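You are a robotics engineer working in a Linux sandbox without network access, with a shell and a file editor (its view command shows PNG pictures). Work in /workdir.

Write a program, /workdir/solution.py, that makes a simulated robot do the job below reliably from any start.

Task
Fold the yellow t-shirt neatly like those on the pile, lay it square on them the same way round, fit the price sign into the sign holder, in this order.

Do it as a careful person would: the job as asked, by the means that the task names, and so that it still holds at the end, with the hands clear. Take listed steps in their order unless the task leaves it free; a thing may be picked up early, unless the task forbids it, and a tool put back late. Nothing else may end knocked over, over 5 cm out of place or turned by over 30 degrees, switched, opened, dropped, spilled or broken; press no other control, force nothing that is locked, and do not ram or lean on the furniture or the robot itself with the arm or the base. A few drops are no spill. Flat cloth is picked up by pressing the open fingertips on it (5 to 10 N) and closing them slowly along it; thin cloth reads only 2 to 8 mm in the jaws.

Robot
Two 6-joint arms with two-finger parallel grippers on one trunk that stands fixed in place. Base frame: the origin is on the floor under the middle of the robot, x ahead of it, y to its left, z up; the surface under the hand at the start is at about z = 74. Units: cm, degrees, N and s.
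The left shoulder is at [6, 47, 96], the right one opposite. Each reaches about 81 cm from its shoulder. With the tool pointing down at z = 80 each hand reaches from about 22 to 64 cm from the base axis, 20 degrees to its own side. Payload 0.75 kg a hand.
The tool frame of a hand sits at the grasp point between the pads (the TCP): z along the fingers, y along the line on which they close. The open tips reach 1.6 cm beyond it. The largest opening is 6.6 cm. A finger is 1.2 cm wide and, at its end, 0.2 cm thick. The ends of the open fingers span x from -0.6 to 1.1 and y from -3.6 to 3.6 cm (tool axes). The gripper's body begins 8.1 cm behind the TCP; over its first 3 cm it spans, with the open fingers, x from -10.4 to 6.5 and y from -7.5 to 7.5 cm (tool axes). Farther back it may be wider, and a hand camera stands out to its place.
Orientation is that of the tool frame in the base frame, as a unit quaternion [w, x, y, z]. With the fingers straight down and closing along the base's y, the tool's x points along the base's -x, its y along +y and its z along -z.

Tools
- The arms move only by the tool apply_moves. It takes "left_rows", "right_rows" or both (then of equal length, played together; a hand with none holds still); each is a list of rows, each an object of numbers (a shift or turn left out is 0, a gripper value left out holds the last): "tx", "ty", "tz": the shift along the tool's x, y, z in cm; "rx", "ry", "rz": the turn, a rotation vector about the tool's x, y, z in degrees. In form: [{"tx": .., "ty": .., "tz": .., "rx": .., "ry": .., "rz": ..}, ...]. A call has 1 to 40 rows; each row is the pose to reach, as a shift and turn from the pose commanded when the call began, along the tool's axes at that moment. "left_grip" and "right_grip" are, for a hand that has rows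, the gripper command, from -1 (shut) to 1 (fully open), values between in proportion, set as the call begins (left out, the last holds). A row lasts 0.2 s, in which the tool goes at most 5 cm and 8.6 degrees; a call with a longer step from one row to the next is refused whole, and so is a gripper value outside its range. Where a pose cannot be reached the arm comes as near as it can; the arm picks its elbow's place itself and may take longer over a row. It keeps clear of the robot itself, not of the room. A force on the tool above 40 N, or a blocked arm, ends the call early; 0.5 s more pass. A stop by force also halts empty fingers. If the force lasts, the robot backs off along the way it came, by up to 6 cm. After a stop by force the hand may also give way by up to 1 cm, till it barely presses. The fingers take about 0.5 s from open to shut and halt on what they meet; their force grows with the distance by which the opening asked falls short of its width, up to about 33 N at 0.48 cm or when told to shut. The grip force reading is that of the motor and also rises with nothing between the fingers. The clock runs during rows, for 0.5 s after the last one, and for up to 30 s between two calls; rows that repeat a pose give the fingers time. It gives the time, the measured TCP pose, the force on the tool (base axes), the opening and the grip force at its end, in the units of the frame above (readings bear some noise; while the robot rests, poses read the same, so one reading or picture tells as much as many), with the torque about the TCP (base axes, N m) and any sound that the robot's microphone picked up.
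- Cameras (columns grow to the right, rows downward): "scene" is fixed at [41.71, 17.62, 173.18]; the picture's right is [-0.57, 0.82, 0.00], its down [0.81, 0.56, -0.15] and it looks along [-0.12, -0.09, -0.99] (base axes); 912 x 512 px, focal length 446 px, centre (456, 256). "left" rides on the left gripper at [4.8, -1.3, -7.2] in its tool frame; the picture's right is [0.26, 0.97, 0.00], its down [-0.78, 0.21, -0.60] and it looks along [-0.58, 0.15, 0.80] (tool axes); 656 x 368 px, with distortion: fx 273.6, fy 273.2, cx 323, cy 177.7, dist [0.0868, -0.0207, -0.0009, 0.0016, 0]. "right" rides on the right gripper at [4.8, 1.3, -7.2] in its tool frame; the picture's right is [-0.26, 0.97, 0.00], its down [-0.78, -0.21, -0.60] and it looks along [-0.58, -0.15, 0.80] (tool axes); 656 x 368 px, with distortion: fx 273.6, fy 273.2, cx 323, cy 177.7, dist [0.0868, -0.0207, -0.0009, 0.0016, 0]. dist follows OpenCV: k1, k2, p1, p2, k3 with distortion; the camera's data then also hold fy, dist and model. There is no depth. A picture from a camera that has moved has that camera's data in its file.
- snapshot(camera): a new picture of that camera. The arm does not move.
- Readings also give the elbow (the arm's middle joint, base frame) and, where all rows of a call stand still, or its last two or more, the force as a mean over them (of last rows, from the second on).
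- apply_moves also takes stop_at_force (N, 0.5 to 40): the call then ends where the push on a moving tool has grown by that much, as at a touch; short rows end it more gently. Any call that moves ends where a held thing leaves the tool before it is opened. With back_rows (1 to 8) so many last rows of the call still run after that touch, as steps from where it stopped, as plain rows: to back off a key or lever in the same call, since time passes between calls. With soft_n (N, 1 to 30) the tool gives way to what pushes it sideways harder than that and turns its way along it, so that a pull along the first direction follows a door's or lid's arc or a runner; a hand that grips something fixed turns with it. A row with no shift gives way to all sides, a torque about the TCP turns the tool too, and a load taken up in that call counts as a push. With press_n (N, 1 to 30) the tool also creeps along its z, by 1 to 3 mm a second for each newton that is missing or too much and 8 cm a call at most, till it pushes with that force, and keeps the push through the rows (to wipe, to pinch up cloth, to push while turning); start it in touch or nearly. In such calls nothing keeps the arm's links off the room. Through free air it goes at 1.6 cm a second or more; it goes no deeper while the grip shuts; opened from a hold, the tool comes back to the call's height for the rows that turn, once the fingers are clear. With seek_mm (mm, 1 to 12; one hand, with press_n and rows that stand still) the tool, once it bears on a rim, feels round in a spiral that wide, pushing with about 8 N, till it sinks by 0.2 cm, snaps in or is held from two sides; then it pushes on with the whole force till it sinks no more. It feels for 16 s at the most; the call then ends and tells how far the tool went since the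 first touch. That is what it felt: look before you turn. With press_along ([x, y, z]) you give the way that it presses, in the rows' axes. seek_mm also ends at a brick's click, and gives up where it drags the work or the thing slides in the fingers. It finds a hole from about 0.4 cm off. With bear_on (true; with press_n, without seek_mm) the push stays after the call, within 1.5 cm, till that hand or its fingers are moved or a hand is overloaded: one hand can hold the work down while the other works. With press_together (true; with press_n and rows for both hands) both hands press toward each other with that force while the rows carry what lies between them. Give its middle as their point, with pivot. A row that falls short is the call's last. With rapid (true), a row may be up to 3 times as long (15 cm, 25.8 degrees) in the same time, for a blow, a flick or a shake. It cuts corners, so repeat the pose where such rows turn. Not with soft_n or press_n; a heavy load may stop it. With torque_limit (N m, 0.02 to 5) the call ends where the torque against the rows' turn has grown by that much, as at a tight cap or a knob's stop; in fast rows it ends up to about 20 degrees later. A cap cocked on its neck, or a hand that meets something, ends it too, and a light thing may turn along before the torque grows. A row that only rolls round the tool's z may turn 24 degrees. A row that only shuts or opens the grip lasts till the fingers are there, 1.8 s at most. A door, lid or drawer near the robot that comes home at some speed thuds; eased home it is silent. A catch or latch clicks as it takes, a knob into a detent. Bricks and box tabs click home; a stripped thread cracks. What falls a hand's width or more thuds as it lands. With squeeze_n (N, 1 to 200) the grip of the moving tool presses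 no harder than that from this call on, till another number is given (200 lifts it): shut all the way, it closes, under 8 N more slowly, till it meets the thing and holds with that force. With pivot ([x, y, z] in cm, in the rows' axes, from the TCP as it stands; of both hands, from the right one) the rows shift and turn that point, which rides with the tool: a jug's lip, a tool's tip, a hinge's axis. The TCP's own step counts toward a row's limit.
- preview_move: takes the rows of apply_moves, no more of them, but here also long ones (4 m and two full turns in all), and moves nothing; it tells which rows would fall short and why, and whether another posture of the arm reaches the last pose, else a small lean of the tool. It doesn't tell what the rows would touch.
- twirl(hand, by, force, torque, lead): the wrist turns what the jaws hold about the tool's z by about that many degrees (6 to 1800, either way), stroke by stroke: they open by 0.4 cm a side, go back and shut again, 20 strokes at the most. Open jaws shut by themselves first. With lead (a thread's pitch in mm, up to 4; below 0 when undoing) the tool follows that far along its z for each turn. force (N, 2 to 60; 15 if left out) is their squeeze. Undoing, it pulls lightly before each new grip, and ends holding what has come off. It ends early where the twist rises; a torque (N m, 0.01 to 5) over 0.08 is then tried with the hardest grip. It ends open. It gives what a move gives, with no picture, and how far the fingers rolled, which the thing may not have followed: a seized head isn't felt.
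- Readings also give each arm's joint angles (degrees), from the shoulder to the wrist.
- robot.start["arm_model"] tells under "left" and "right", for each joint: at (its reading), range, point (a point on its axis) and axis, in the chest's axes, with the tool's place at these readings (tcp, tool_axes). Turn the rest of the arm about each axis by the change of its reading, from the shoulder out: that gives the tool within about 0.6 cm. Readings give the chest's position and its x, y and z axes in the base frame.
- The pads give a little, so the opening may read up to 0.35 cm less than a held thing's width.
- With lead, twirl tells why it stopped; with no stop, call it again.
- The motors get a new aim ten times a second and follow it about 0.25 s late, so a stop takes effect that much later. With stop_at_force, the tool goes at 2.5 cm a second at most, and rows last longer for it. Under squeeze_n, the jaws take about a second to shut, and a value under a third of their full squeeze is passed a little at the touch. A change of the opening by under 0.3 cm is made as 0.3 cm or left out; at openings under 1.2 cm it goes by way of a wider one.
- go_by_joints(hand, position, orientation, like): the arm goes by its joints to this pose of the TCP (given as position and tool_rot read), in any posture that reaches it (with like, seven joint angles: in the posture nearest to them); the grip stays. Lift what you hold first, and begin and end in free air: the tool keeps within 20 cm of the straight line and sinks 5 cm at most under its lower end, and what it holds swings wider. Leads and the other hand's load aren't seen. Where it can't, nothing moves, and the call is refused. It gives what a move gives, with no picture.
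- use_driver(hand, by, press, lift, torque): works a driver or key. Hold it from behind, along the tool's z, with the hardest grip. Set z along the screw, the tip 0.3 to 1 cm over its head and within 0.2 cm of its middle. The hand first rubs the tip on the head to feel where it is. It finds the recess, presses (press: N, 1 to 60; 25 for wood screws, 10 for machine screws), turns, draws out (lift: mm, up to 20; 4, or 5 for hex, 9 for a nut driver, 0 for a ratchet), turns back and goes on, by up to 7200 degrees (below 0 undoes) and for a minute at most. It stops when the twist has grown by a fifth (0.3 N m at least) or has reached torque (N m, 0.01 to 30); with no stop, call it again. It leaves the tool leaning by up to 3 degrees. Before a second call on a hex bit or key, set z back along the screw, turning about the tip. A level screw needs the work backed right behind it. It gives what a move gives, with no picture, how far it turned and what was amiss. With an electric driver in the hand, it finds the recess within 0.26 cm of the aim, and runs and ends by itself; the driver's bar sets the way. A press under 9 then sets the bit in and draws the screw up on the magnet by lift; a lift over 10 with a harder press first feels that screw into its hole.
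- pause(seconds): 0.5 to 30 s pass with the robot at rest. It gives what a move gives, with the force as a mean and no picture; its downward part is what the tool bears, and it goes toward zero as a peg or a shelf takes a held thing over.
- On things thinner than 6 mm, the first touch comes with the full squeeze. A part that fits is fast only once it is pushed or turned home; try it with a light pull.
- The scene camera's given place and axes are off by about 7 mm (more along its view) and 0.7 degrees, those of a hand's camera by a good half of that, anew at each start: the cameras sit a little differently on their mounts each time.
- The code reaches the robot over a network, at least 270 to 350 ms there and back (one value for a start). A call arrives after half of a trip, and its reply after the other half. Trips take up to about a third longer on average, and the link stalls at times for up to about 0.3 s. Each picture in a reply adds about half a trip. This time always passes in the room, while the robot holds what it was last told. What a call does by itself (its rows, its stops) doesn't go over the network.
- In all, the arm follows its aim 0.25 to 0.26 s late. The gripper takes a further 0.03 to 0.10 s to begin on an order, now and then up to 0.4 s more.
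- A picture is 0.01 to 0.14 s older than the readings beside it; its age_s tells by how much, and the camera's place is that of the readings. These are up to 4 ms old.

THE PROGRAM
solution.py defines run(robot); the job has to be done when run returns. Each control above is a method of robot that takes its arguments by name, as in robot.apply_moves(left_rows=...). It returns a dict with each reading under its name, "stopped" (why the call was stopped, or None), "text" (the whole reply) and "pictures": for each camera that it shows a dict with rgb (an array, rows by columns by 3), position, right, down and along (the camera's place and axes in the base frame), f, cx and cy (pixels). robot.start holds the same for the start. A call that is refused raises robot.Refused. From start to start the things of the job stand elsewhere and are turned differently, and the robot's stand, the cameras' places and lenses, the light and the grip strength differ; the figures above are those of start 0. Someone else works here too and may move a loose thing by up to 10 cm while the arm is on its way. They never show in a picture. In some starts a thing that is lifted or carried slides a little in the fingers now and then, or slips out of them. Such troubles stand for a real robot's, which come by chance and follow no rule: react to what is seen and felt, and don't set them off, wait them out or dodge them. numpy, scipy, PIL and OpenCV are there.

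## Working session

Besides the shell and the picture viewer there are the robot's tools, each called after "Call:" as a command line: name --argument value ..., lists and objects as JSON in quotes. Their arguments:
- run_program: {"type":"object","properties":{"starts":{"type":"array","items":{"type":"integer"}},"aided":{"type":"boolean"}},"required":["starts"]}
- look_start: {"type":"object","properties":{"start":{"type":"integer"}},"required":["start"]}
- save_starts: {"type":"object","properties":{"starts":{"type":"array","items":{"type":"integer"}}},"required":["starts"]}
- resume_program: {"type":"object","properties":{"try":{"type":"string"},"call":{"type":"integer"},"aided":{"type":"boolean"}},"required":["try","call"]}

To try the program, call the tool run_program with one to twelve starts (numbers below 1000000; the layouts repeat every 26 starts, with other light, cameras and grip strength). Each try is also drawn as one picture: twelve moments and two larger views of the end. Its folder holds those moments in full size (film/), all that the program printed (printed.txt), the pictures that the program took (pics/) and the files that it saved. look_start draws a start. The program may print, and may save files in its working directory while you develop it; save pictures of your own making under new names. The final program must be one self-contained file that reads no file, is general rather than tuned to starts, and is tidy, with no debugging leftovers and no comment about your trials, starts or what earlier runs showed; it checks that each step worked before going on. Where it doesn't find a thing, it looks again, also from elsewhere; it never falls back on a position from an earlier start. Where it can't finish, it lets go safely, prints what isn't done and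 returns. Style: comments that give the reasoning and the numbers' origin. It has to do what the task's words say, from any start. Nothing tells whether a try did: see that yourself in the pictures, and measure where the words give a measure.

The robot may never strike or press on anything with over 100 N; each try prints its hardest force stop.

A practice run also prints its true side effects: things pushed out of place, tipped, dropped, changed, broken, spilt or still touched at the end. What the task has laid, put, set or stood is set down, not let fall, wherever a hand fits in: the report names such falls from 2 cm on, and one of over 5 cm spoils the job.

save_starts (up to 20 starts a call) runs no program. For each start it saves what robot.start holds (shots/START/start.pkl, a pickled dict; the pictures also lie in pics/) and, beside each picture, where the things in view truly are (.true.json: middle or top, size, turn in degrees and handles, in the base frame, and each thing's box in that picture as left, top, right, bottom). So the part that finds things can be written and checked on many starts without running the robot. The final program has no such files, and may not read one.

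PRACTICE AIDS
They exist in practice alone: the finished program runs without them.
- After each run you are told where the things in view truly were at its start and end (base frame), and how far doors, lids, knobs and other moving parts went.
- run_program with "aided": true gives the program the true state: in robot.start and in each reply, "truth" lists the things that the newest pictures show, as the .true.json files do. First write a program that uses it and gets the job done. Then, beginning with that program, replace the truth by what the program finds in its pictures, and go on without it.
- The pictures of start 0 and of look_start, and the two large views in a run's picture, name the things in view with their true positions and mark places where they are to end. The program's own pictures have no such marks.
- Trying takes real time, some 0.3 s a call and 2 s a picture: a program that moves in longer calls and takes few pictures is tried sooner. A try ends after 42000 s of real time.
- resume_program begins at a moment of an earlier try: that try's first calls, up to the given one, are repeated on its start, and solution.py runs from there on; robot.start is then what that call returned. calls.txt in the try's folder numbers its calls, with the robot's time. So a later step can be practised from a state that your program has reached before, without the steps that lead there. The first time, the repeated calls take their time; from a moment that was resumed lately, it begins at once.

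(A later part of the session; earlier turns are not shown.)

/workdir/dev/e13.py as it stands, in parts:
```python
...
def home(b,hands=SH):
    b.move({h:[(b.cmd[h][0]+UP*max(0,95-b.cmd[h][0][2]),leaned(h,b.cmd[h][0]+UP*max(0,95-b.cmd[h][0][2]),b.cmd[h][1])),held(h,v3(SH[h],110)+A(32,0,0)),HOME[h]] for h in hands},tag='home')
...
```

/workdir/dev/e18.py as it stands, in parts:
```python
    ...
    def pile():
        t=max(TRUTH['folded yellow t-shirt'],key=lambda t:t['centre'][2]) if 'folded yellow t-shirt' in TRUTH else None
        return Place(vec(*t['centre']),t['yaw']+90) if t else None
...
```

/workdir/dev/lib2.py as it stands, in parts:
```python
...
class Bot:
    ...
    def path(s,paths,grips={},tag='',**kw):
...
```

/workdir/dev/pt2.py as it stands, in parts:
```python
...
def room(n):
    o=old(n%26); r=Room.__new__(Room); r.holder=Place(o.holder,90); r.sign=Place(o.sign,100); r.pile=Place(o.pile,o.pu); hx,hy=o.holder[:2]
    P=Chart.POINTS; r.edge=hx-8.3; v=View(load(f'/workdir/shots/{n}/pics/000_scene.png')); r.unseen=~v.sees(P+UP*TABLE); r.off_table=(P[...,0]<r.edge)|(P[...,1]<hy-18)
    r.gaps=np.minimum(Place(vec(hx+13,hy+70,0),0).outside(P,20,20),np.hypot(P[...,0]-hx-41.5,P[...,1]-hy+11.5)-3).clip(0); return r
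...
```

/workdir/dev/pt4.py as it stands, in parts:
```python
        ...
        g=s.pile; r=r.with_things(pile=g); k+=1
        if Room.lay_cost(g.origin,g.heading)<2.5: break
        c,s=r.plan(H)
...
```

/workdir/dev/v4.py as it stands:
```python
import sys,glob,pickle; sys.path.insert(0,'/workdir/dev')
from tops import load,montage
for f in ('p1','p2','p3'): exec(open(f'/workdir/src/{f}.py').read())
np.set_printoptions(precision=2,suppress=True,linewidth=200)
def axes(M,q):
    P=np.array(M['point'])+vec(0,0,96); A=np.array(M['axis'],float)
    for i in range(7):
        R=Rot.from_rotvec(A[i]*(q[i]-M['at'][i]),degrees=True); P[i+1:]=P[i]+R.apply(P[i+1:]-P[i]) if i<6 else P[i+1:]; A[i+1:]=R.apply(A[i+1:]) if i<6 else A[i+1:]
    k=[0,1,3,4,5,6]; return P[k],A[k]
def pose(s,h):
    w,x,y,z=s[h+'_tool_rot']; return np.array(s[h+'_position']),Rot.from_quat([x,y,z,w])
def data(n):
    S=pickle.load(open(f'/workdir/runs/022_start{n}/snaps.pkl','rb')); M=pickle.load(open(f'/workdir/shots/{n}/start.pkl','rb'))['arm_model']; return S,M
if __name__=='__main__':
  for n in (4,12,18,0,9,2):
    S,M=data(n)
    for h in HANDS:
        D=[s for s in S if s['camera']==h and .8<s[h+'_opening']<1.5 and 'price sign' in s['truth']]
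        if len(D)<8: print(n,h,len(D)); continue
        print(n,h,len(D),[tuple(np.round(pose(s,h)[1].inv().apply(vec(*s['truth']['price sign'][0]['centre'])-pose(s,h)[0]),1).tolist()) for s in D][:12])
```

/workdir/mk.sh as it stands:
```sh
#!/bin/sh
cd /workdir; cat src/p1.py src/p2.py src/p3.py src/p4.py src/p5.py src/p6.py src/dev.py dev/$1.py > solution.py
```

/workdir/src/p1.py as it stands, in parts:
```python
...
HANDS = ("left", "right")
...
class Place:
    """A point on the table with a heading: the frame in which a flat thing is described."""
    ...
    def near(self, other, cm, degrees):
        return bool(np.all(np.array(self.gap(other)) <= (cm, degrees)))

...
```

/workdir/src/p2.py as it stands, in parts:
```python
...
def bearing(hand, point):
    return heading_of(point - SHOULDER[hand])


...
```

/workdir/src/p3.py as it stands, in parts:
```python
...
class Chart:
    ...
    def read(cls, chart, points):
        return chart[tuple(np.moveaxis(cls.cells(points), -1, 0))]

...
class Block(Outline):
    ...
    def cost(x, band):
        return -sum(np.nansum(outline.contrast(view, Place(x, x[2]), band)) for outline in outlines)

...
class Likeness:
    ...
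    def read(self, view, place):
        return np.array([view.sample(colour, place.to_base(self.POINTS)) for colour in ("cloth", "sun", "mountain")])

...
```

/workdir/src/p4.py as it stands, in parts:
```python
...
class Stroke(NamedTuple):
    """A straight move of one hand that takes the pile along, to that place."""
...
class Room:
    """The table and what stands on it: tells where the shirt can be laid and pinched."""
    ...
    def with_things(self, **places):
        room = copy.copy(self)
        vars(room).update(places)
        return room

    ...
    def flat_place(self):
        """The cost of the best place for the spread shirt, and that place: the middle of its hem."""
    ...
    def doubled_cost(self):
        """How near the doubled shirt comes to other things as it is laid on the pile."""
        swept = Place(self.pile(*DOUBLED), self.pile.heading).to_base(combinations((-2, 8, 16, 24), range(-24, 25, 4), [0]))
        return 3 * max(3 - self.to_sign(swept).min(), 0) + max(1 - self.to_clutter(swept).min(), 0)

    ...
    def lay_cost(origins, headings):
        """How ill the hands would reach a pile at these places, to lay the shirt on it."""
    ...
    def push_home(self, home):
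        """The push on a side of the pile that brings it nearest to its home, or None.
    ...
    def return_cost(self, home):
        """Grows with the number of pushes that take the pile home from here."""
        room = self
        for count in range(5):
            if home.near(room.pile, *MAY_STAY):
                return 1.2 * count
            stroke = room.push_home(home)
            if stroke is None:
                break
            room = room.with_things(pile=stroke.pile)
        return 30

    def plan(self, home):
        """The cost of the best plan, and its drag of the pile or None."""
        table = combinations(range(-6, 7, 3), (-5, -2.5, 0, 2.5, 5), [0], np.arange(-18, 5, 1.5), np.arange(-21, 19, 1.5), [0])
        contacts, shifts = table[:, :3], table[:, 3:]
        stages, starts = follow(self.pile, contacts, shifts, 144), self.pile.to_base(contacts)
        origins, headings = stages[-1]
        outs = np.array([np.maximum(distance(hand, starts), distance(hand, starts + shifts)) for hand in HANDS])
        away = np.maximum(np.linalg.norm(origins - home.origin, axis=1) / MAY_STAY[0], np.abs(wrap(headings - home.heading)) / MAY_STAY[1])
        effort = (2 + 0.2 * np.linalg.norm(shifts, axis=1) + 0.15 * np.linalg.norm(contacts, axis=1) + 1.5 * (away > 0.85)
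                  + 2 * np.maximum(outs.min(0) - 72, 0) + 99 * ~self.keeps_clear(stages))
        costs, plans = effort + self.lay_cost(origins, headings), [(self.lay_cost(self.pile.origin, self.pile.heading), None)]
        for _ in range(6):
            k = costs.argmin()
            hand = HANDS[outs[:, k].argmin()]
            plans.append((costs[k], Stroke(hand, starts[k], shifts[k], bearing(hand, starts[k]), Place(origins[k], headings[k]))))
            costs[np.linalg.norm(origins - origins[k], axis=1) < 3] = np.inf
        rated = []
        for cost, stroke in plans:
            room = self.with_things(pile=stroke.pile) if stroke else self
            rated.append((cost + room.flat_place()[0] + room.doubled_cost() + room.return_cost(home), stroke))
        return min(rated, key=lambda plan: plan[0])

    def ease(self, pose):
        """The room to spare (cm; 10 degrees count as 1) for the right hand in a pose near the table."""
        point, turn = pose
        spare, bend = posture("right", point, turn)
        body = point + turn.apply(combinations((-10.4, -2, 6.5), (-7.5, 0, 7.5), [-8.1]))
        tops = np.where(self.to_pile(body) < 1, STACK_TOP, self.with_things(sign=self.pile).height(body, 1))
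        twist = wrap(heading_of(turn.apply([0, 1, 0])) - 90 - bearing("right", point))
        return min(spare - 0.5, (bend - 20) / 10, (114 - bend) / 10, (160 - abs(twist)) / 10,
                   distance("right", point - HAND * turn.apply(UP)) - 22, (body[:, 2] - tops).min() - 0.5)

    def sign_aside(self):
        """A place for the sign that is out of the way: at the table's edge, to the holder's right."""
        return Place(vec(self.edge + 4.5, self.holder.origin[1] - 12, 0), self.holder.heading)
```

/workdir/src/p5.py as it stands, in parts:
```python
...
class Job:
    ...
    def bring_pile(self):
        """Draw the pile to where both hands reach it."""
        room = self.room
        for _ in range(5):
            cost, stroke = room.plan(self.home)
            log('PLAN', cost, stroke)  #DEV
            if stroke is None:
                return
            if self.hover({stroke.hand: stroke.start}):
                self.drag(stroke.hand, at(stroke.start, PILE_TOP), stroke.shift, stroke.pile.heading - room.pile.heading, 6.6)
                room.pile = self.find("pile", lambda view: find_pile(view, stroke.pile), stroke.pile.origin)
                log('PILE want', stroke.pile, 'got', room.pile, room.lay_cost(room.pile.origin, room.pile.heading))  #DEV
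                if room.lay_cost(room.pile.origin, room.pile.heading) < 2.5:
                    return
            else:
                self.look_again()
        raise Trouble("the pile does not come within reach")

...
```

```bash
cd /workdir/dev && cat pt2.py | head -30; cat > /tmp/t.py <<'E'
import sys; sys.path.insert(0,'/workdir/dev')
from pt2 import *
for n in (25,18):
    r=room(n); H=r.pile; r.sign_stands=True; print(r.sign,r.holder)
    f=Room.return_cost
    def rc(s,home):
        c=f(s,home); print('  ',s.pile,round(float(s.lay_cost(s.pile.origin,s.pile.heading)),1),c,round(s.doubled_cost(),1),round(s.flat_place()[0],1),s.push_home(home) and s.push_home(home).pile); return c
    Room.return_cost=rc; r.with_things(sign=r.sign_aside()).plan(H); Room.return_cost=f
E
python3 /tmp/t.py
```

```text
from v4 import *; exec(open('/workdir/src/p4.py').read()); from plantest import room as old; import time
Place.__repr__=lambda s:'(%3.0f %3.0f h%3.0f)'%(s.origin[0],s.origin[1],s.heading)
def room(n):
    o=old(n%26); r=Room.__new__(Room); r.holder=Place(o.holder,90); r.sign=Place(o.sign,100); r.pile=Place(o.pile,o.pu); hx,hy=o.holder[:2]
    P=Chart.POINTS; r.edge=hx-8.3; v=View(load(f'/workdir/shots/{n}/pics/000_scene.png')); r.unseen=~v.sees(P+UP*TABLE); r.off_table=(P[...,0]<r.edge)|(P[...,1]<hy-18)
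    r.gaps=np.minimum(Place(vec(hx+13,hy+70,0),0).outside(P,20,20),np.hypot(P[...,0]-hx-41.5,P[...,1]-hy+11.5)-3).clip(0); return r
if __name__=='__main__':
  for n in eval(sys.argv[1]):
    t=time.time(); r=room(n)
    c,far,g=r.plan(); r2=r.with_things(sign=r.sign_aside()); c2,far2,g2=r2.plan(); print('%5.1f %5.1f'%(c,c2),end=' ')
    if c2<c-4: c,far,g,r=c2,far2,g2,r2; print('S',end='')
    else: print(' ',end='')
    if far is None: print(n,'NONE'); continue
    q=r.with_things(pile=g); f=q.flat_place(); d=q.doubled_place(far)
    print('%2d %s %-5s shift %3.0f %3.0f %3.0f | F %5.1f %s | D %5.1f %s | T %s a%2.0f %.0fs'%(n,r.pile,far,*(g.origin-r.pile.origin)[:2],g.heading-r.pile.heading,*f,*d,q.heap_place()[:2],abs(bearing(far,g(6,-9.3))-g.heading),time.time()-t),flush=True)
( 46 -18 h100) ( 44  -4 h 90)
   ( 63  -2 h 25) 53.6 0.0 1.0 -3.2 None
   ( 59  -4 h 17) 12.6 30 0 -3.2 None
   ( 58  -1 h 13) 14.9 30 0 -1.3 None
   ( 58 -10 h -5) 8.7 30 3.5 -3.2 ( 58  -4 h  5)
   ( 57   2 h 18) 22.7 30 0 0.6 ( 58  -1 h  2)
   ( 59  -7 h 11) 20.7 30 0 -3.2 ( 59  -3 h 11)
   ( 61   0 h 20) 35.2 0.0 0 -3.2 ( 62  -2 h 24)
( 50 -12 h100) ( 44   1 h 90)
   ( 66   7 h-19) 98.7 0.0 0 0.6 None
   ( 58  -7 h-11) 0.5 3.5999999999999996 4.7 0.6 ( 59   0 h-11)
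   ( 59  -4 h  5) 7.6 3.5999999999999996 0 0.6 ( 59   2 h -5)
   ( 57 -10 h -6) 6.1 4.8 2.4 0.2 ( 58  -3 h -6)
   ( 61  -7 h  1) 12.4 3.5999999999999996 0 0.2 ( 61  -0 h -5)
   ( 58  -1 h -1) 16.8 2.4 1.1 1.6 ( 58   6 h -1)
   ( 63  -4 h 10) 25.3 3.5999999999999996 0 0.6 ( 61   3 h  0)
```

```bash
cd /workdir && cat > dev/ed.py <<'E'
def sub(f,a,b,n=1):
    s=open(f).read(); assert s.count(a)>=1,(f,a[:50]); open(f,'w').write(s.replace(a,b,n))
def between(f,a,b,new):
    s=open(f).read(); i=s.index(a); j=s.index(b,i) if b else len(s); open(f,'w').write(s[:i]+new+s[j:])
E
python3 - <<'E'
import sys; sys.path.insert(0,'dev'); from ed import *
sub('src/p4.py','''    def plan(self, home):
        """The cost of the best plan, and its drag of the pile or None."""''','''    def plan(self, home, drags=2):
        """The cost of the best plan with up to so many drags of the pile, and its first drag or None."""''')
between('src/p4.py','        costs, plans = effort + self.lay_cost','    def ease(','''        costs, strokes = effort + self.lay_cost(origins, headings), []
        for _ in range(6):
            k = costs.argmin()
            hand = HANDS[outs[:, k].argmin()]
            strokes.append((effort[k], Stroke(hand, starts[k], shifts[k], bearing(hand, starts[k]), Place(origins[k], headings[k]))))
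            costs[np.linalg.norm(origins - origins[k], axis=1) < 3] = np.inf
        plans = [(self.cost(home), None)] + [(cost + self.with_things(pile=stroke.pile).cost(home), stroke) for cost, stroke in strokes]
        if drags > 1 and min(plan[0] for plan in plans) > 12:
            plans += [(cost + self.with_things(pile=stroke.pile).plan(home, 1)[0], stroke) for cost, stroke in strokes]
        return min(plans, key=lambda plan: plan[0])

''')
sub('src/p4.py','''    def plan(self, home''','''    def cost(self, home):
        """How hard the job is with the pile where it stands."""
        return self.lay_cost(self.pile.origin, self.pile.heading) + self.flat_place()[0] + self.doubled_cost() + self.return_cost(home)

    def plan(self, home''')
sub('src/p4.py','''            room = room.with_things(pile=stroke.pile)
        return 30''','''            room = room.with_things(pile=stroke.pile)
        return 8 if home.near(room.pile, 4.2, 25) else 30''')
sub('src/p5.py','''                if room.lay_cost(room.pile.origin, room.pile.heading) < 2.5:''','''                if room.lay_cost(room.pile.origin, room.pile.heading) < 2.5 and room.return_cost(self.home) < 10:''')
sub('dev/pt4.py','g.heading)<2.5: break','g.heading)<2.5 and r.return_cost(H)<10: break')
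E
cd dev; (timeout 570 python3 pt4.py "[25,18,0,1,2,3,4,5,6,7,8,9,10]" > /tmp/a.txt & timeout 570 python3 pt4.py "[11,12,13,14,15,16,17,19,20,21,22,23,24]" > /tmp/b.txt; wait); cat /tmp/a.txt /tmp/b.txt
```

```text
 21.3  13.2 S25 ( 63  -2 h 25) 2-> ( 59  -7 h -0) L1.4 R1.2| F  -3.2 ( 43  36 h-55) | D   0.0  a28
 52.1  16.4 S18 ( 66   7 h-19) 2-> ( 58  -6 h -1) L0.7 R3.6| F   0.6 ( 42  39 h-55) | D   0.5  a30
  3.1   1.1   0 ( 50   4 h  4) 1-> ( 52  -2 h  4) L0.0 R1.2| F  -2.8 ( 35  37 h-40) | D   0.0  a30
  0.6  -2.0   1 ( 57  -2 h 14) 0-> ( 57  -2 h 14) L4.8 R0.0| F  -4.2 ( 41  37 h-55) | D   0.0  a18
  3.4   2.8   2 ( 56 -20 h  2) 1-> ( 54  -8 h  2) L0.0 R2.4| F  -5.5 ( 44  36 h-60) | D   0.6  a27
  4.3   4.2   3 ( 55 -16 h 18) 1-> ( 54  -6 h  6) L0.0 R1.2| F  -3.0 ( 43  33 h-70) | D   0.0  a24
 14.6  13.3   4 ( 66  12 h  4) 1-> ( 59  -5 h  2) L2.3 R3.6| F  -0.2 ( 43  34 h-40) | D   0.0  a27
 26.6   4.1 S 5 ( 58   4 h  1) 1-> ( 58  -6 h  1) L0.6 R1.2| F  -3.6 ( 43  35 h-50) | D   0.0  a28
  3.1   2.0   6 ( 58   2 h  0) 1-> ( 56  -7 h  0) L0.0 R1.2| F  -3.5 ( 40  33 h-40) | D   0.0  a29
  2.6   4.0   7 ( 60 -13 h-18) 1-> ( 55  -9 h-10) L0.0 R1.2| F  -4.0 ( 42  32 h-65) | D   0.0  a37
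  1.3   1.3   8 ( 50 -16 h 16) 1-> ( 49  -9 h  7) L0.0 R1.2| F  -5.3 ( 40  31 h-60) | D   0.0  a23
 -1.2  -1.2   9 ( 60  -8 h  8) 1-> ( 57  -6 h  3) L0.9 R0.0| F  -5.5 ( 43  35 h-55) | D   0.0  a25
  2.0  -0.4  10 ( 56  -2 h 22) 1-> ( 54  -1 h 18) L1.7 R0.0| F  -3.0 ( 41  39 h-55) | D   0.0  a16
 -2.6  -2.6  11 ( 58  -4 h  2) 1-> ( 56  -6 h  2) L0.0 R0.0| F  -5.0 ( 44  36 h-60) | D   0.0  a28
  7.0   1.3 S12 ( 62  -4 h 19) 1-> ( 55  -2 h 13) L0.1 R1.2| F  -5.5 ( 40  36 h-60) | D   0.0  a20
 12.4   4.8 S13 ( 59   3 h-26) 1-> ( 58  -9 h -7) L0.9 R2.4| F  -5.5 ( 43  35 h-55) | D   0.0  a34
  6.0   0.3 S14 ( 59  -3 h -9) 1-> ( 56  -4 h -4) L0.8 R0.0| F  -4.0 ( 42  34 h-65) | D   0.0  a35
 33.7   7.0 S15 ( 68   7 h-20) 1-> ( 56  -7 h -1) L0.0 R3.6| F  -4.4 ( 42  34 h-45) | D   0.0  a29
 -2.5  -3.2  16 ( 56  -3 h -1) 1-> ( 54  -4 h -1) L0.0 R0.0| F  -4.9 ( 37  36 h-40) | D   0.0  a32
 32.8   5.4 S17 ( 66  -4 h -5) 1-> ( 58  -7 h -1) L0.7 R2.4| F  -3.2 ( 43  36 h-55) | D   0.0  a29
  4.2   3.7  19 ( 57 -16 h  7) 1-> ( 53  -7 h  7) L0.0 R2.4| F  -3.7 ( 43  33 h-70) | D   0.0  a23
  6.3   3.0  20 ( 65  -2 h 17) 1-> ( 56  -4 h  8) L0.0 R1.2| F  -5.0 ( 40  30 h-65) | D   4.2  a23
  2.7  -0.9  21 ( 57  -2 h-12) 1-> ( 58  -8 h -8) L0.2 R1.2| F  -4.2 ( 43  36 h-60) | D   0.0  a35
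 -1.1  -1.1  22 ( 61  -5 h -7) 1-> ( 58  -5 h -7) L1.1 R0.0| F  -4.8 ( 43  36 h-60) | D   0.0  a36
 24.8   6.2 S23 ( 66 -11 h  4) 1-> ( 59  -7 h -1) L0.9 R2.4| F  -2.8 ( 44  36 h-60) | D   0.0  a29
 17.5   1.0 S24 ( 56   6 h  2) 1-> ( 54  -3 h  2) L0.0 R1.2| F  -5.5 ( 38  38 h-55) | D   0.0  a31
```

```bash
cd /workdir && ./mk.sh e24 && timeout 500 python3 dev/mock.py 3 20
```

```text
EXC Trouble('the sign does not go into the slot')
3 ok 466.6 []
EXC Trouble('the sign does not go into the slot')
20 ok 494.1 []
```

Call:
run_program --starts '[53,55,56,58,59,62,67,70,72,77,74,75]' --aided true

```text
start 53: the program ran to its end; ended at 576 s after 299 calls; force stops 0; side effects: none; picture: runs/033_start53/film.png
truly, at the start (base frame, cm): yellow t-shirt middle [54.6, 22.5, 77.2], its own corners (two of the hem, then the upper outer ends) [[46.5, 24.6, 74.2], [53.6, 23.4, 74.2], [54.7, 11.1, 74.1], [52.4, 31.6, 74.1]], the middle of its top edge [60.6, 17.1, 74.5], 19% lying open; price sign middle [40.5, -13.0, 76.5], turned -100.0 degrees; sign holder top [38.5, -4.0, 74.6], turned -90.0 degrees; folded yellow t-shirt middle [57.2, -1.8, 77.1], turned -76.0 degrees; folded yellow t-shirt middle [57.1, -0.9, 75.0], turned -78.0 degrees; lacquer tin middle [46.0, -31.0, 77.1], turned 0.0 degrees; lacquer tin middle [47.0, -41.0, 77.1], turned 0.0 degrees
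truly, at the end (base frame, cm): yellow t-shirt middle [51.6, 0.4, 77.6], its own corners (two of the hem, then the upper outer ends) [[60.2, 19.8, 74.7], [70.1, -8.0, 77.2], [56.0, -18.0, 74.1], [48.5, 13.9, 75.3]], the middle of its top edge [55.8, 1.0, 78.9], 49% lying open; price sign middle [38.5, -4.1, 77.1], turned -91.0 degrees; sign holder top [38.5, -4.0, 74.6], turned -90.0 degrees; lacquer tin middle [45.5, -51.0, 77.1], turned 0.0 degrees; striped napkin middle [50.9, 66.3, 76.5], its own corners [[43.0, 67.8, 74.1], [47.0, 60.0, 74.2], [46.5, 57.3, 74.1], [61.0, 70.6, 75.0]], 19% lying open; lacquer tin middle [47.0, -41.0, 77.1], turned 0.0 degrees
the shirt does not lie neatly doubled

start 55: the program ran to its end; ended at 474 s after 249 calls; force stops 0; side effects: none; picture: runs/033_start55/film.png
truly, at the start (base frame, cm): yellow t-shirt middle [61.9, 24.0, 77.2], its own corners (two of the hem, then the upper outer ends) [[53.6, 24.7, 74.2], [60.8, 24.7, 74.2], [63.8, 12.8, 74.1], [58.3, 32.6, 74.1]], the middle of its top edge [68.7, 19.6, 74.5], 19% lying open; price sign middle [35.1, -24.3, 76.5], turned -67.0 degrees; sign holder top [38.5, -14.0, 74.6], turned -90.0 degrees; folded yellow t-shirt middle [55.4, -16.3, 77.1], turned -72.0 degrees; folded yellow t-shirt middle [55.2, -15.6, 75.0], turned -75.0 degrees; lacquer tin middle [46.0, -41.0, 77.1], turned 0.0 degrees
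truly, at the end (base frame, cm): yellow t-shirt middle [53.4, -14.2, 79.4], its own corners (two of the hem, then the upper outer ends) [[59.4, -15.0, 78.3], [64.4, -18.9, 78.3], [52.8, -14.4, 79.7], [55.3, -14.4, 78.6]], the middle of its top edge [65.3, -13.6, 78.6], 30% lying open; price sign middle [32.5, -25.4, 74.6], turned -67.0 degrees; sign holder top [38.5, -14.0, 74.6], turned -90.0 degrees; lacquer tin middle [45.5, -61.0, 77.1], turned 0.0 degrees; lacquer tin middle [47.0, -51.0, 77.1], turned 0.0 degrees; striped napkin middle [50.9, 56.3, 76.5], its own corners [[43.0, 57.8, 74.1], [47.0, 50.0, 74.2], [46.5, 47.3, 74.1], [61.0, 60.6, 75.0]], 19% lying open; lacquer tin middle [46.0, -41.0, 77.1], turned 0.0 degrees
EXC Trouble('the sign cannot be picked up')

start 56: the program ran to its end; ended at 616 s after 316 calls; force stops 0; side effects: none; picture: runs/033_start56/film.png
truly, at the start (base frame, cm): yellow t-shirt middle [59.2, 42.2, 77.2], its own corners (two of the hem, then the upper outer ends) [[51.2, 40.0, 74.2], [57.9, 42.4, 74.2], [64.9, 32.3, 74.1], [52.9, 49.0, 74.1]], the middle of its top edge [67.2, 40.4, 74.5], 19% lying open; price sign middle [39.5, -7.9, 76.5], turned -74.0 degrees; sign holder top [38.5, 6.0, 74.6], turned -90.0 degrees; lacquer tin middle [46.0, -21.0, 77.1], turned 0.0 degrees; lacquer tin middle [47.0, -31.0, 77.1], turned 0.0 degrees; folded yellow t-shirt middle [66.2, 11.4, 77.1], turned -86.0 degrees; folded yellow t-shirt middle [66.3, 12.0, 75.0], turned -89.0 degrees; striped napkin middle [50.9, 76.3, 76.5], its own corners [[43.1, 77.8, 74.1], [47.1, 70.0, 74.2], [46.5, 67.2, 74.1], [61.1, 80.6, 75.0]], 19% lying open; cinnamon tin middle [70.0, 65.0, 76.3], turned -90.0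 degrees; lacquer tin middle [45.5, -41.0, 77.1], turned 0.0 degrees
truly, at the end (base frame, cm): yellow t-shirt middle [65.7, 10.7, 79.6], its own corners (two of the hem, then the upper outer ends) [[75.7, 12.3, 78.3], [74.5, 11.5, 78.8], [65.4, 12.5, 79.6], [70.9, 11.2, 78.3]], the middle of its top edge [76.9, 10.4, 79.4], 28% lying open; price sign middle [37.0, -4.9, 74.6], turned -71.0 degrees; sign holder top [38.5, 6.0, 74.6], turned -90.0 degrees; lacquer tin middle [45.5, -41.0, 77.1], turned 0.0 degrees; striped napkin middle [50.9, 76.3, 76.5], its own corners [[43.1, 77.8, 74.1], [47.1, 70.0, 74.2], [46.5, 67.2, 74.1], [61.1, 80.6, 75.0]], 19% lying open
EXC Trouble('the sign cannot be picked up')

start 58: the program ran to its end; ended at 328 s after 170 calls; force stops 0; side effects: none; picture: runs/033_start58/film.png
truly, at the start (base frame, cm): yellow t-shirt middle [59.9, 24.5, 77.2], its own corners (two of the hem, then the upper outer ends) [[51.6, 24.1, 74.2], [58.7, 25.0, 74.2], [63.3, 13.6, 74.1], [55.2, 32.6, 74.1]], the middle of its top edge [67.3, 21.0, 74.5], 19% lying open; price sign middle [36.8, -11.0, 76.5], turned -74.0 degrees; sign holder top [38.5, -4.0, 74.6], turned -90.0 degrees; folded yellow t-shirt middle [57.5, 2.2, 77.1], turned -90.0 degrees; lacquer tin middle [46.0, -31.0, 77.1], turned 0.0 degrees; folded yellow t-shirt middle [57.3, 2.4, 75.0], turned -92.0 degrees
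truly, at the end (base frame, cm): yellow t-shirt middle [58.0, 0.9, 79.3], its own corners (two of the hem, then the upper outer ends) [[68.9, 5.3, 78.3], [66.1, -5.0, 78.3], [59.3, -0.3, 79.1], [59.2, 0.0, 78.3]], the middle of its top edge [68.1, -0.2, 78.7], 31% lying open; price sign middle [38.4, -4.0, 77.1], turned -89.0 degrees; sign holder top [38.5, -4.0, 74.6], turned -90.0 degrees; lacquer tin middle [45.5, -51.0, 77.1], turned 0.0 degrees; striped napkin middle [50.9, 66.3, 76.5], its own corners [[43.1, 67.8, 74.1], [47.1, 60.0, 74.2], [46.5, 57.2, 74.1], [61.1, 70.6, 75.0]], 19% lying open; lacquer tin middle [47.0, -41.0, 77.1], turned 0.0 degrees

start 59: the program ran to its end; ended at 477 s after 258 calls; force stops 0; side effects: none; picture: runs/033_start59/film.png
truly, at the start (base frame, cm): yellow t-shirt middle [61.1, 19.9, 77.2], its own corners (two of the hem, then the upper outer ends) [[53.1, 17.6, 74.2], [59.8, 20.2, 74.2], [66.9, 10.1, 74.1], [54.6, 26.7, 74.1]], the middle of its top edge [69.0, 18.3, 74.5], 19% lying open; price sign middle [34.3, -19.8, 76.5], turned -118.0 degrees; sign holder top [38.5, -14.0, 74.6], turned -90.0 degrees; folded yellow t-shirt middle [59.7, -13.0, 77.1], turned -108.0 degrees; lacquer tin middle [46.0, -41.0, 77.1], turned 0.0 degrees; folded yellow t-shirt middle [59.5, -12.5, 75.0], turned -111.0 degrees
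truly, at the end (base frame, cm): yellow t-shirt middle [59.1, -9.9, 79.6], its own corners (two of the hem, then the upper outer ends) [[68.7, -8.4, 78.8], [67.4, -12.9, 78.3], [59.2, -9.9, 78.9], [60.5, -8.2, 78.9]], the middle of its top edge [70.6, -10.5, 78.9], 30% lying open; price sign middle [32.0, -18.5, 74.6], turned -118.0 degrees; sign holder top [38.5, -14.0, 74.6], turned -90.0 degrees; lacquer tin middle [45.5, -61.0, 77.1], turned 0.0 degrees; lacquer tin middle [47.0, -51.0, 77.1], turned 0.0 degrees; striped napkin middle [50.9, 56.3, 76.5], its own corners [[43.0, 57.8, 74.1], [47.0, 50.0, 74.2], [46.5, 47.1, 74.1], [61.0, 60.6, 75.1]], 19% lying open; lacquer tin middle [46.0, -41.0, 77.1], turned 0.0 degrees
EXC Trouble('the sign cannot be picked up')

start 62: the program ran to its end; ended at 469 s after 250 calls; force stops 0; side effects: none; picture: runs/033_start62/film.png
truly, at the start (base frame, cm): yellow t-shirt middle [62.5, 32.0, 77.2], its own corners (two of the hem, then the upper outer ends) [[54.5, 29.6, 74.2], [61.1, 32.2, 74.2], [68.5, 22.3, 74.1], [55.9, 38.7, 74.1]], the middle of its top edge [70.5, 30.5, 74.5], 19% lying open; price sign middle [38.0, -10.9, 76.5], turned -93.0 degrees; sign holder top [38.5, -4.0, 74.6], turned -90.0 degrees; folded yellow t-shirt middle [55.5, -2.1, 77.1], turned -68.0 degrees; folded yellow t-shirt middle [55.2, -1.8, 75.0], turned -70.0 degrees; lacquer tin middle [46.0, -31.0, 77.1], turned 0.0 degrees
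truly, at the end (base frame, cm): yellow t-shirt middle [55.6, -1.9, 79.5], its own corners (two of the hem, then the upper outer ends) [[63.5, 5.1, 78.3], [63.8, -1.0, 78.3], [52.7, -3.1, 78.3], [58.0, -1.8, 78.2]], the middle of its top edge [65.2, 1.4, 79.2], 30% lying open; price sign middle [35.2, -10.8, 74.6], turned -93.0 degrees; sign holder top [38.5, -4.0, 74.6], turned -90.0 degrees; lacquer tin middle [45.5, -51.0, 77.1], turned 0.0 degrees; striped napkin middle [50.9, 66.3, 76.5], its own corners [[43.0, 67.8, 74.1], [47.0, 60.0, 74.2], [46.5, 57.3, 74.1], [61.0, 70.6, 75.0]], 19% lying open; lacquer tin middle [47.0, -41.0, 77.1], turned 0.0 degrees
EXC Trouble('the sign cannot be picked up')

start 67: the program ran to its end; ended at 410 s after 211 calls; force stops 0; side effects: none; picture: runs/033_start67/film.png
truly, at the start (base frame, cm): yellow t-shirt middle [53.2, 30.0, 77.2], its own corners (two of the hem, then the upper outer ends) [[45.1, 32.1, 74.2], [52.2, 30.9, 74.2], [53.3, 18.6, 74.1], [51.0, 39.1, 74.1]], the middle of its top edge [59.2, 24.6, 74.5], 19% lying open; price sign middle [52.0, -11.2, 76.5], turned -58.0 degrees; sign holder top [38.5, 1.0, 74.6], turned -90.0 degrees; lacquer tin middle [45.5, -46.0, 77.1], turned 0.0 degrees; lacquer tin middle [47.0, -36.0, 77.1], turned 0.0 degrees; lacquer tin middle [46.0, -26.0, 77.1], turned 0.0 degrees
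truly, at the end (base frame, cm): yellow t-shirt middle [66.2, 7.0, 79.8], its own corners (two of the hem, then the upper outer ends) [[74.9, 4.5, 78.4], [73.0, 4.5, 78.6], [66.6, 9.9, 80.5], [66.1, 9.8, 78.5]], the middle of its top edge [77.2, 2.5, 79.0], 28% lying open; price sign middle [38.4, 0.9, 77.1], turned -90.0 degrees; sign holder top [38.5, 1.0, 74.6], turned -90.0 degrees; lacquer tin middle [45.5, -46.0, 77.1], turned 0.0 degrees; striped napkin middle [50.9, 71.3, 76.5], its own corners [[43.0, 72.8, 74.1], [47.0, 65.0, 74.2], [46.5, 62.3, 74.1], [61.0, 75.6, 75.0]], 19% lying open; lacquer tin middle [47.0, -36.0, 77.1], turned 0.0 degrees

start 70: the program ran to its end; ended at 448 s after 225 calls; force stops 0; side effects: none; picture: runs/033_start70/film.png
truly, at the start (base frame, cm): yellow t-shirt middle [56.0, 39.6, 77.2], its own corners (two of the hem, then the upper outer ends) [[47.8, 38.0, 74.2], [54.7, 40.0, 74.2], [61.0, 29.4, 74.1], [50.0, 46.9, 74.1]], the middle of its top edge [63.8, 37.4, 74.5], 19% lying open; price sign middle [50.3, -12.2, 76.5], turned -67.0 degrees; sign holder top [43.5, 1.0, 74.6], turned -90.0 degrees; lacquer tin middle [51.0, -26.0, 77.1], turned 0.0 degrees; lacquer tin middle [52.0, -36.0, 77.1], turned 0.0 degrees; folded yellow t-shirt middle [65.9, 6.9, 77.1], turned -109.0 degrees; folded yellow t-shirt middle [65.7, 7.5, 75.0], turned -112.0 degrees
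truly, at the end (base frame, cm): yellow t-shirt middle [64.7, 6.6, 79.3], its own corners (two of the hem, then the upper outer ends) [[58.1, -0.8, 79.0], [56.2, 9.7, 74.2], [69.0, 9.2, 81.1], [69.0, 5.3, 78.2]], the middle of its top edge [79.0, 0.5, 79.7], 33% lying open; price sign middle [43.4, 0.9, 77.1], turned -91.0 degrees; sign holder top [43.5, 1.0, 74.6], turned -90.0 degrees; lacquer tin middle [50.5, -46.0, 77.1], turned 0.0 degrees; striped napkin middle [55.9, 71.3, 76.5], its own corners [[48.0, 72.8, 74.1], [52.0, 65.0, 74.2], [51.5, 62.3, 74.1], [66.0, 75.6, 75.0]], 19% lying open

start 72: the program ran to its end; ended at 424 s after 221 calls; force stops 0; side effects: none; picture: runs/033_start72/film.png
truly, at the start (base frame, cm): yellow t-shirt middle [58.6, 23.7, 77.2], its own corners (two of the hem, then the upper outer ends) [[50.3, 24.7, 74.2], [57.5, 24.4, 74.2], [60.2, 12.4, 74.1], [55.3, 32.4, 74.1]], the middle of its top edge [65.3, 19.0, 74.5], 20% lying open; price sign middle [40.7, -16.9, 76.5], turned -94.0 degrees; sign holder top [33.5, -9.0, 74.6], turned -90.0 degrees; lacquer tin middle [41.0, -36.0, 77.1], turned 0.0 degrees; folded yellow t-shirt middle [64.8, -2.3, 77.1], turned -73.0 degrees; folded yellow t-shirt middle [64.6, -1.6, 75.0], turned -76.0 degrees
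truly, at the end (base frame, cm): yellow t-shirt middle [63.6, -1.6, 79.4], its own corners (two of the hem, then the upper outer ends) [[71.0, -0.1, 78.3], [72.1, -3.2, 78.3], [65.7, -2.5, 78.4], [61.6, 0.3, 78.9]], the middle of its top edge [75.7, -1.1, 78.9], 32% lying open; price sign middle [33.5, -9.1, 77.1], turned -90.0 degrees; sign holder top [33.5, -9.0, 74.6], turned -90.0 degrees; lacquer tin middle [40.5, -56.0, 77.1], turned 0.0 degrees; striped napkin middle [45.9, 61.3, 76.5], its own corners [[38.0, 62.8, 74.1], [42.0, 55.0, 74.2], [41.5, 52.3, 74.1], [56.0, 65.6, 75.0]], 19% lying open; lacquer tin middle [42.0, -46.0, 77.1], turned 0.0 degrees

start 77: the program ran to its end; ended at 231 s after 107 calls; force stops 0; side effects: fair pile was pushed out of place; picture: runs/033_start77/film.png
truly, at the start (base frame, cm): yellow t-shirt middle [57.1, 24.5, 77.2], its own corners (two of the hem, then the upper outer ends) [[48.9, 25.7, 74.2], [56.0, 25.3, 74.2], [58.5, 13.2, 74.1], [54.0, 33.3, 74.1]], the middle of its top edge [63.7, 19.8, 74.5], 19% lying open; price sign middle [46.6, -17.8, 76.5], turned -70.0 degrees; sign holder top [43.5, -4.0, 74.6], turned -90.0 degrees; lacquer tin middle [51.0, -31.0, 77.1], turned 0.0 degrees; folded yellow t-shirt middle [64.4, -1.7, 77.1], turned -67.0 degrees; folded yellow t-shirt middle [64.1, -1.5, 75.0], turned -70.0 degrees; lacquer tin middle [52.0, -41.0, 77.1], turned 0.0 degrees
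truly, at the end (base frame, cm): yellow t-shirt middle [50.2, 20.7, 75.9], its own corners (two of the hem, then the upper outer ends) [[42.8, 25.8, 74.2], [48.6, 21.3, 74.1], [47.5, 8.8, 74.1], [51.2, 32.0, 74.1]], the middle of its top edge [59.1, 13.9, 75.0], 27% lying open; price sign middle [39.8, -15.8, 76.5], turned -87.0 degrees; sign holder top [43.5, -4.0, 74.6], turned -90.0 degrees; lacquer tin middle [50.5, -51.0, 77.1], turned 0.0 degrees; striped napkin middle [55.9, 66.3, 76.5], its own corners [[48.1, 67.8, 74.1], [52.1, 60.0, 74.2], [51.5, 57.2, 74.1], [66.1, 70.6, 75.0]], 19% lying open; lacquer tin middle [52.0, -41.0, 77.1], turned 0.0 degrees
EXC Trouble('the pile does not come within reach')

start 74: the program ran to its end; ended at 383 s after 198 calls; force stops 0; side effects: none; picture: runs/033_start74/film.png
truly, at the start (base frame, cm): yellow t-shirt middle [62.4, 34.2, 77.2], its own corners (two of the hem, then the upper outer ends) [[54.2, 35.8, 74.2], [61.3, 35.0, 74.2], [63.1, 22.8, 74.1], [59.7, 43.2, 74.1]], the middle of its top edge [68.7, 29.1, 74.5], 19% lying open; price sign middle [34.7, -16.5, 76.5], turned -102.0 degrees; sign holder top [38.5, -4.0, 74.6], turned -90.0 degrees; folded yellow t-shirt middle [60.7, -5.4, 77.1], turned -97.0 degrees; folded yellow t-shirt middle [60.5, -5.7, 75.0], turned -100.0 degrees; lacquer tin middle [46.0, -31.0, 77.1], turned 0.0 degrees; striped napkin middle [50.9, 66.3, 76.5], its own corners [[43.0, 67.8, 74.1], [47.0, 60.0, 74.2], [46.5, 57.3, 74.1], [61.0, 70.6, 75.0]], 19% lying open; cinnamon tin middle [70.0, 55.0, 76.3], turned -90.0 degrees
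truly, at the end (base frame, cm): yellow t-shirt middle [56.8, -2.6, 79.6], its own corners (two of the hem, then the upper outer ends) [[67.0, -0.6, 78.3], [65.9, -5.0, 78.3], [54.0, -4.7, 78.3], [60.3, -2.2, 78.5]], the middle of its top edge [68.1, -4.2, 78.5], 30% lying open; price sign middle [38.4, -4.1, 77.1], turned -179.0 degrees; sign holder top [38.5, -4.0, 74.6], turned -90.0 degrees; lacquer tin middle [45.5, -51.0, 77.1], turned 0.0 degrees; striped napkin middle [50.9, 66.3, 76.5], its own corners [[43.0, 67.8, 74.1], [47.0, 60.0, 74.2], [46.5, 57.3, 74.1], [61.0, 70.6, 75.0]], 19% lying open; lacquer tin middle [47.0, -41.0, 77.1], turned 0.0 degrees

start 75: the program ran to its end; ended at 573 s after 286 calls; force stops 0; side effects: none; picture: runs/033_start75/film.png
truly, at the start (base frame, cm): yellow t-shirt middle [57.9, 29.6, 77.2], its own corners (two of the hem, then the upper outer ends) [[49.6, 29.2, 74.2], [56.7, 30.1, 74.2], [61.4, 18.7, 74.1], [53.1, 37.7, 74.1]], the middle of its top edge [65.3, 26.2, 74.5], 19% lying open; price sign middle [46.4, -18.3, 76.5], turned -68.0 degrees; sign holder top [43.5, -9.0, 74.6], turned -90.0 degrees
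truly, at the end (base frame, cm): yellow t-shirt middle [65.4, 1.0, 77.6], its own corners (two of the hem, then the upper outer ends) [[70.4, -8.9, 78.9], [73.7, -0.8, 79.4], [63.7, -1.5, 79.6], [62.9, -8.3, 78.7]], the middle of its top edge [76.1, 5.4, 75.6], 24% lying open; price sign middle [41.7, -21.4, 74.6], turned -95.0 degrees; sign holder top [43.5, -9.0, 74.6], turned -90.0 degrees; lacquer tin middle [50.5, -56.0, 77.1], turned 0.0 degrees; striped napkin middle [55.9, 61.3, 76.5], its own corners [[48.1, 62.8, 74.1], [52.0, 55.0, 74.2], [51.5, 52.2, 74.1], [66.1, 65.6, 75.0]], 19% lying open; lacquer tin middle [52.0, -46.0, 77.1], turned 0.0 degrees
the shirt slipped from the fingers
EXC Trouble('the sign cannot be picked up')
```

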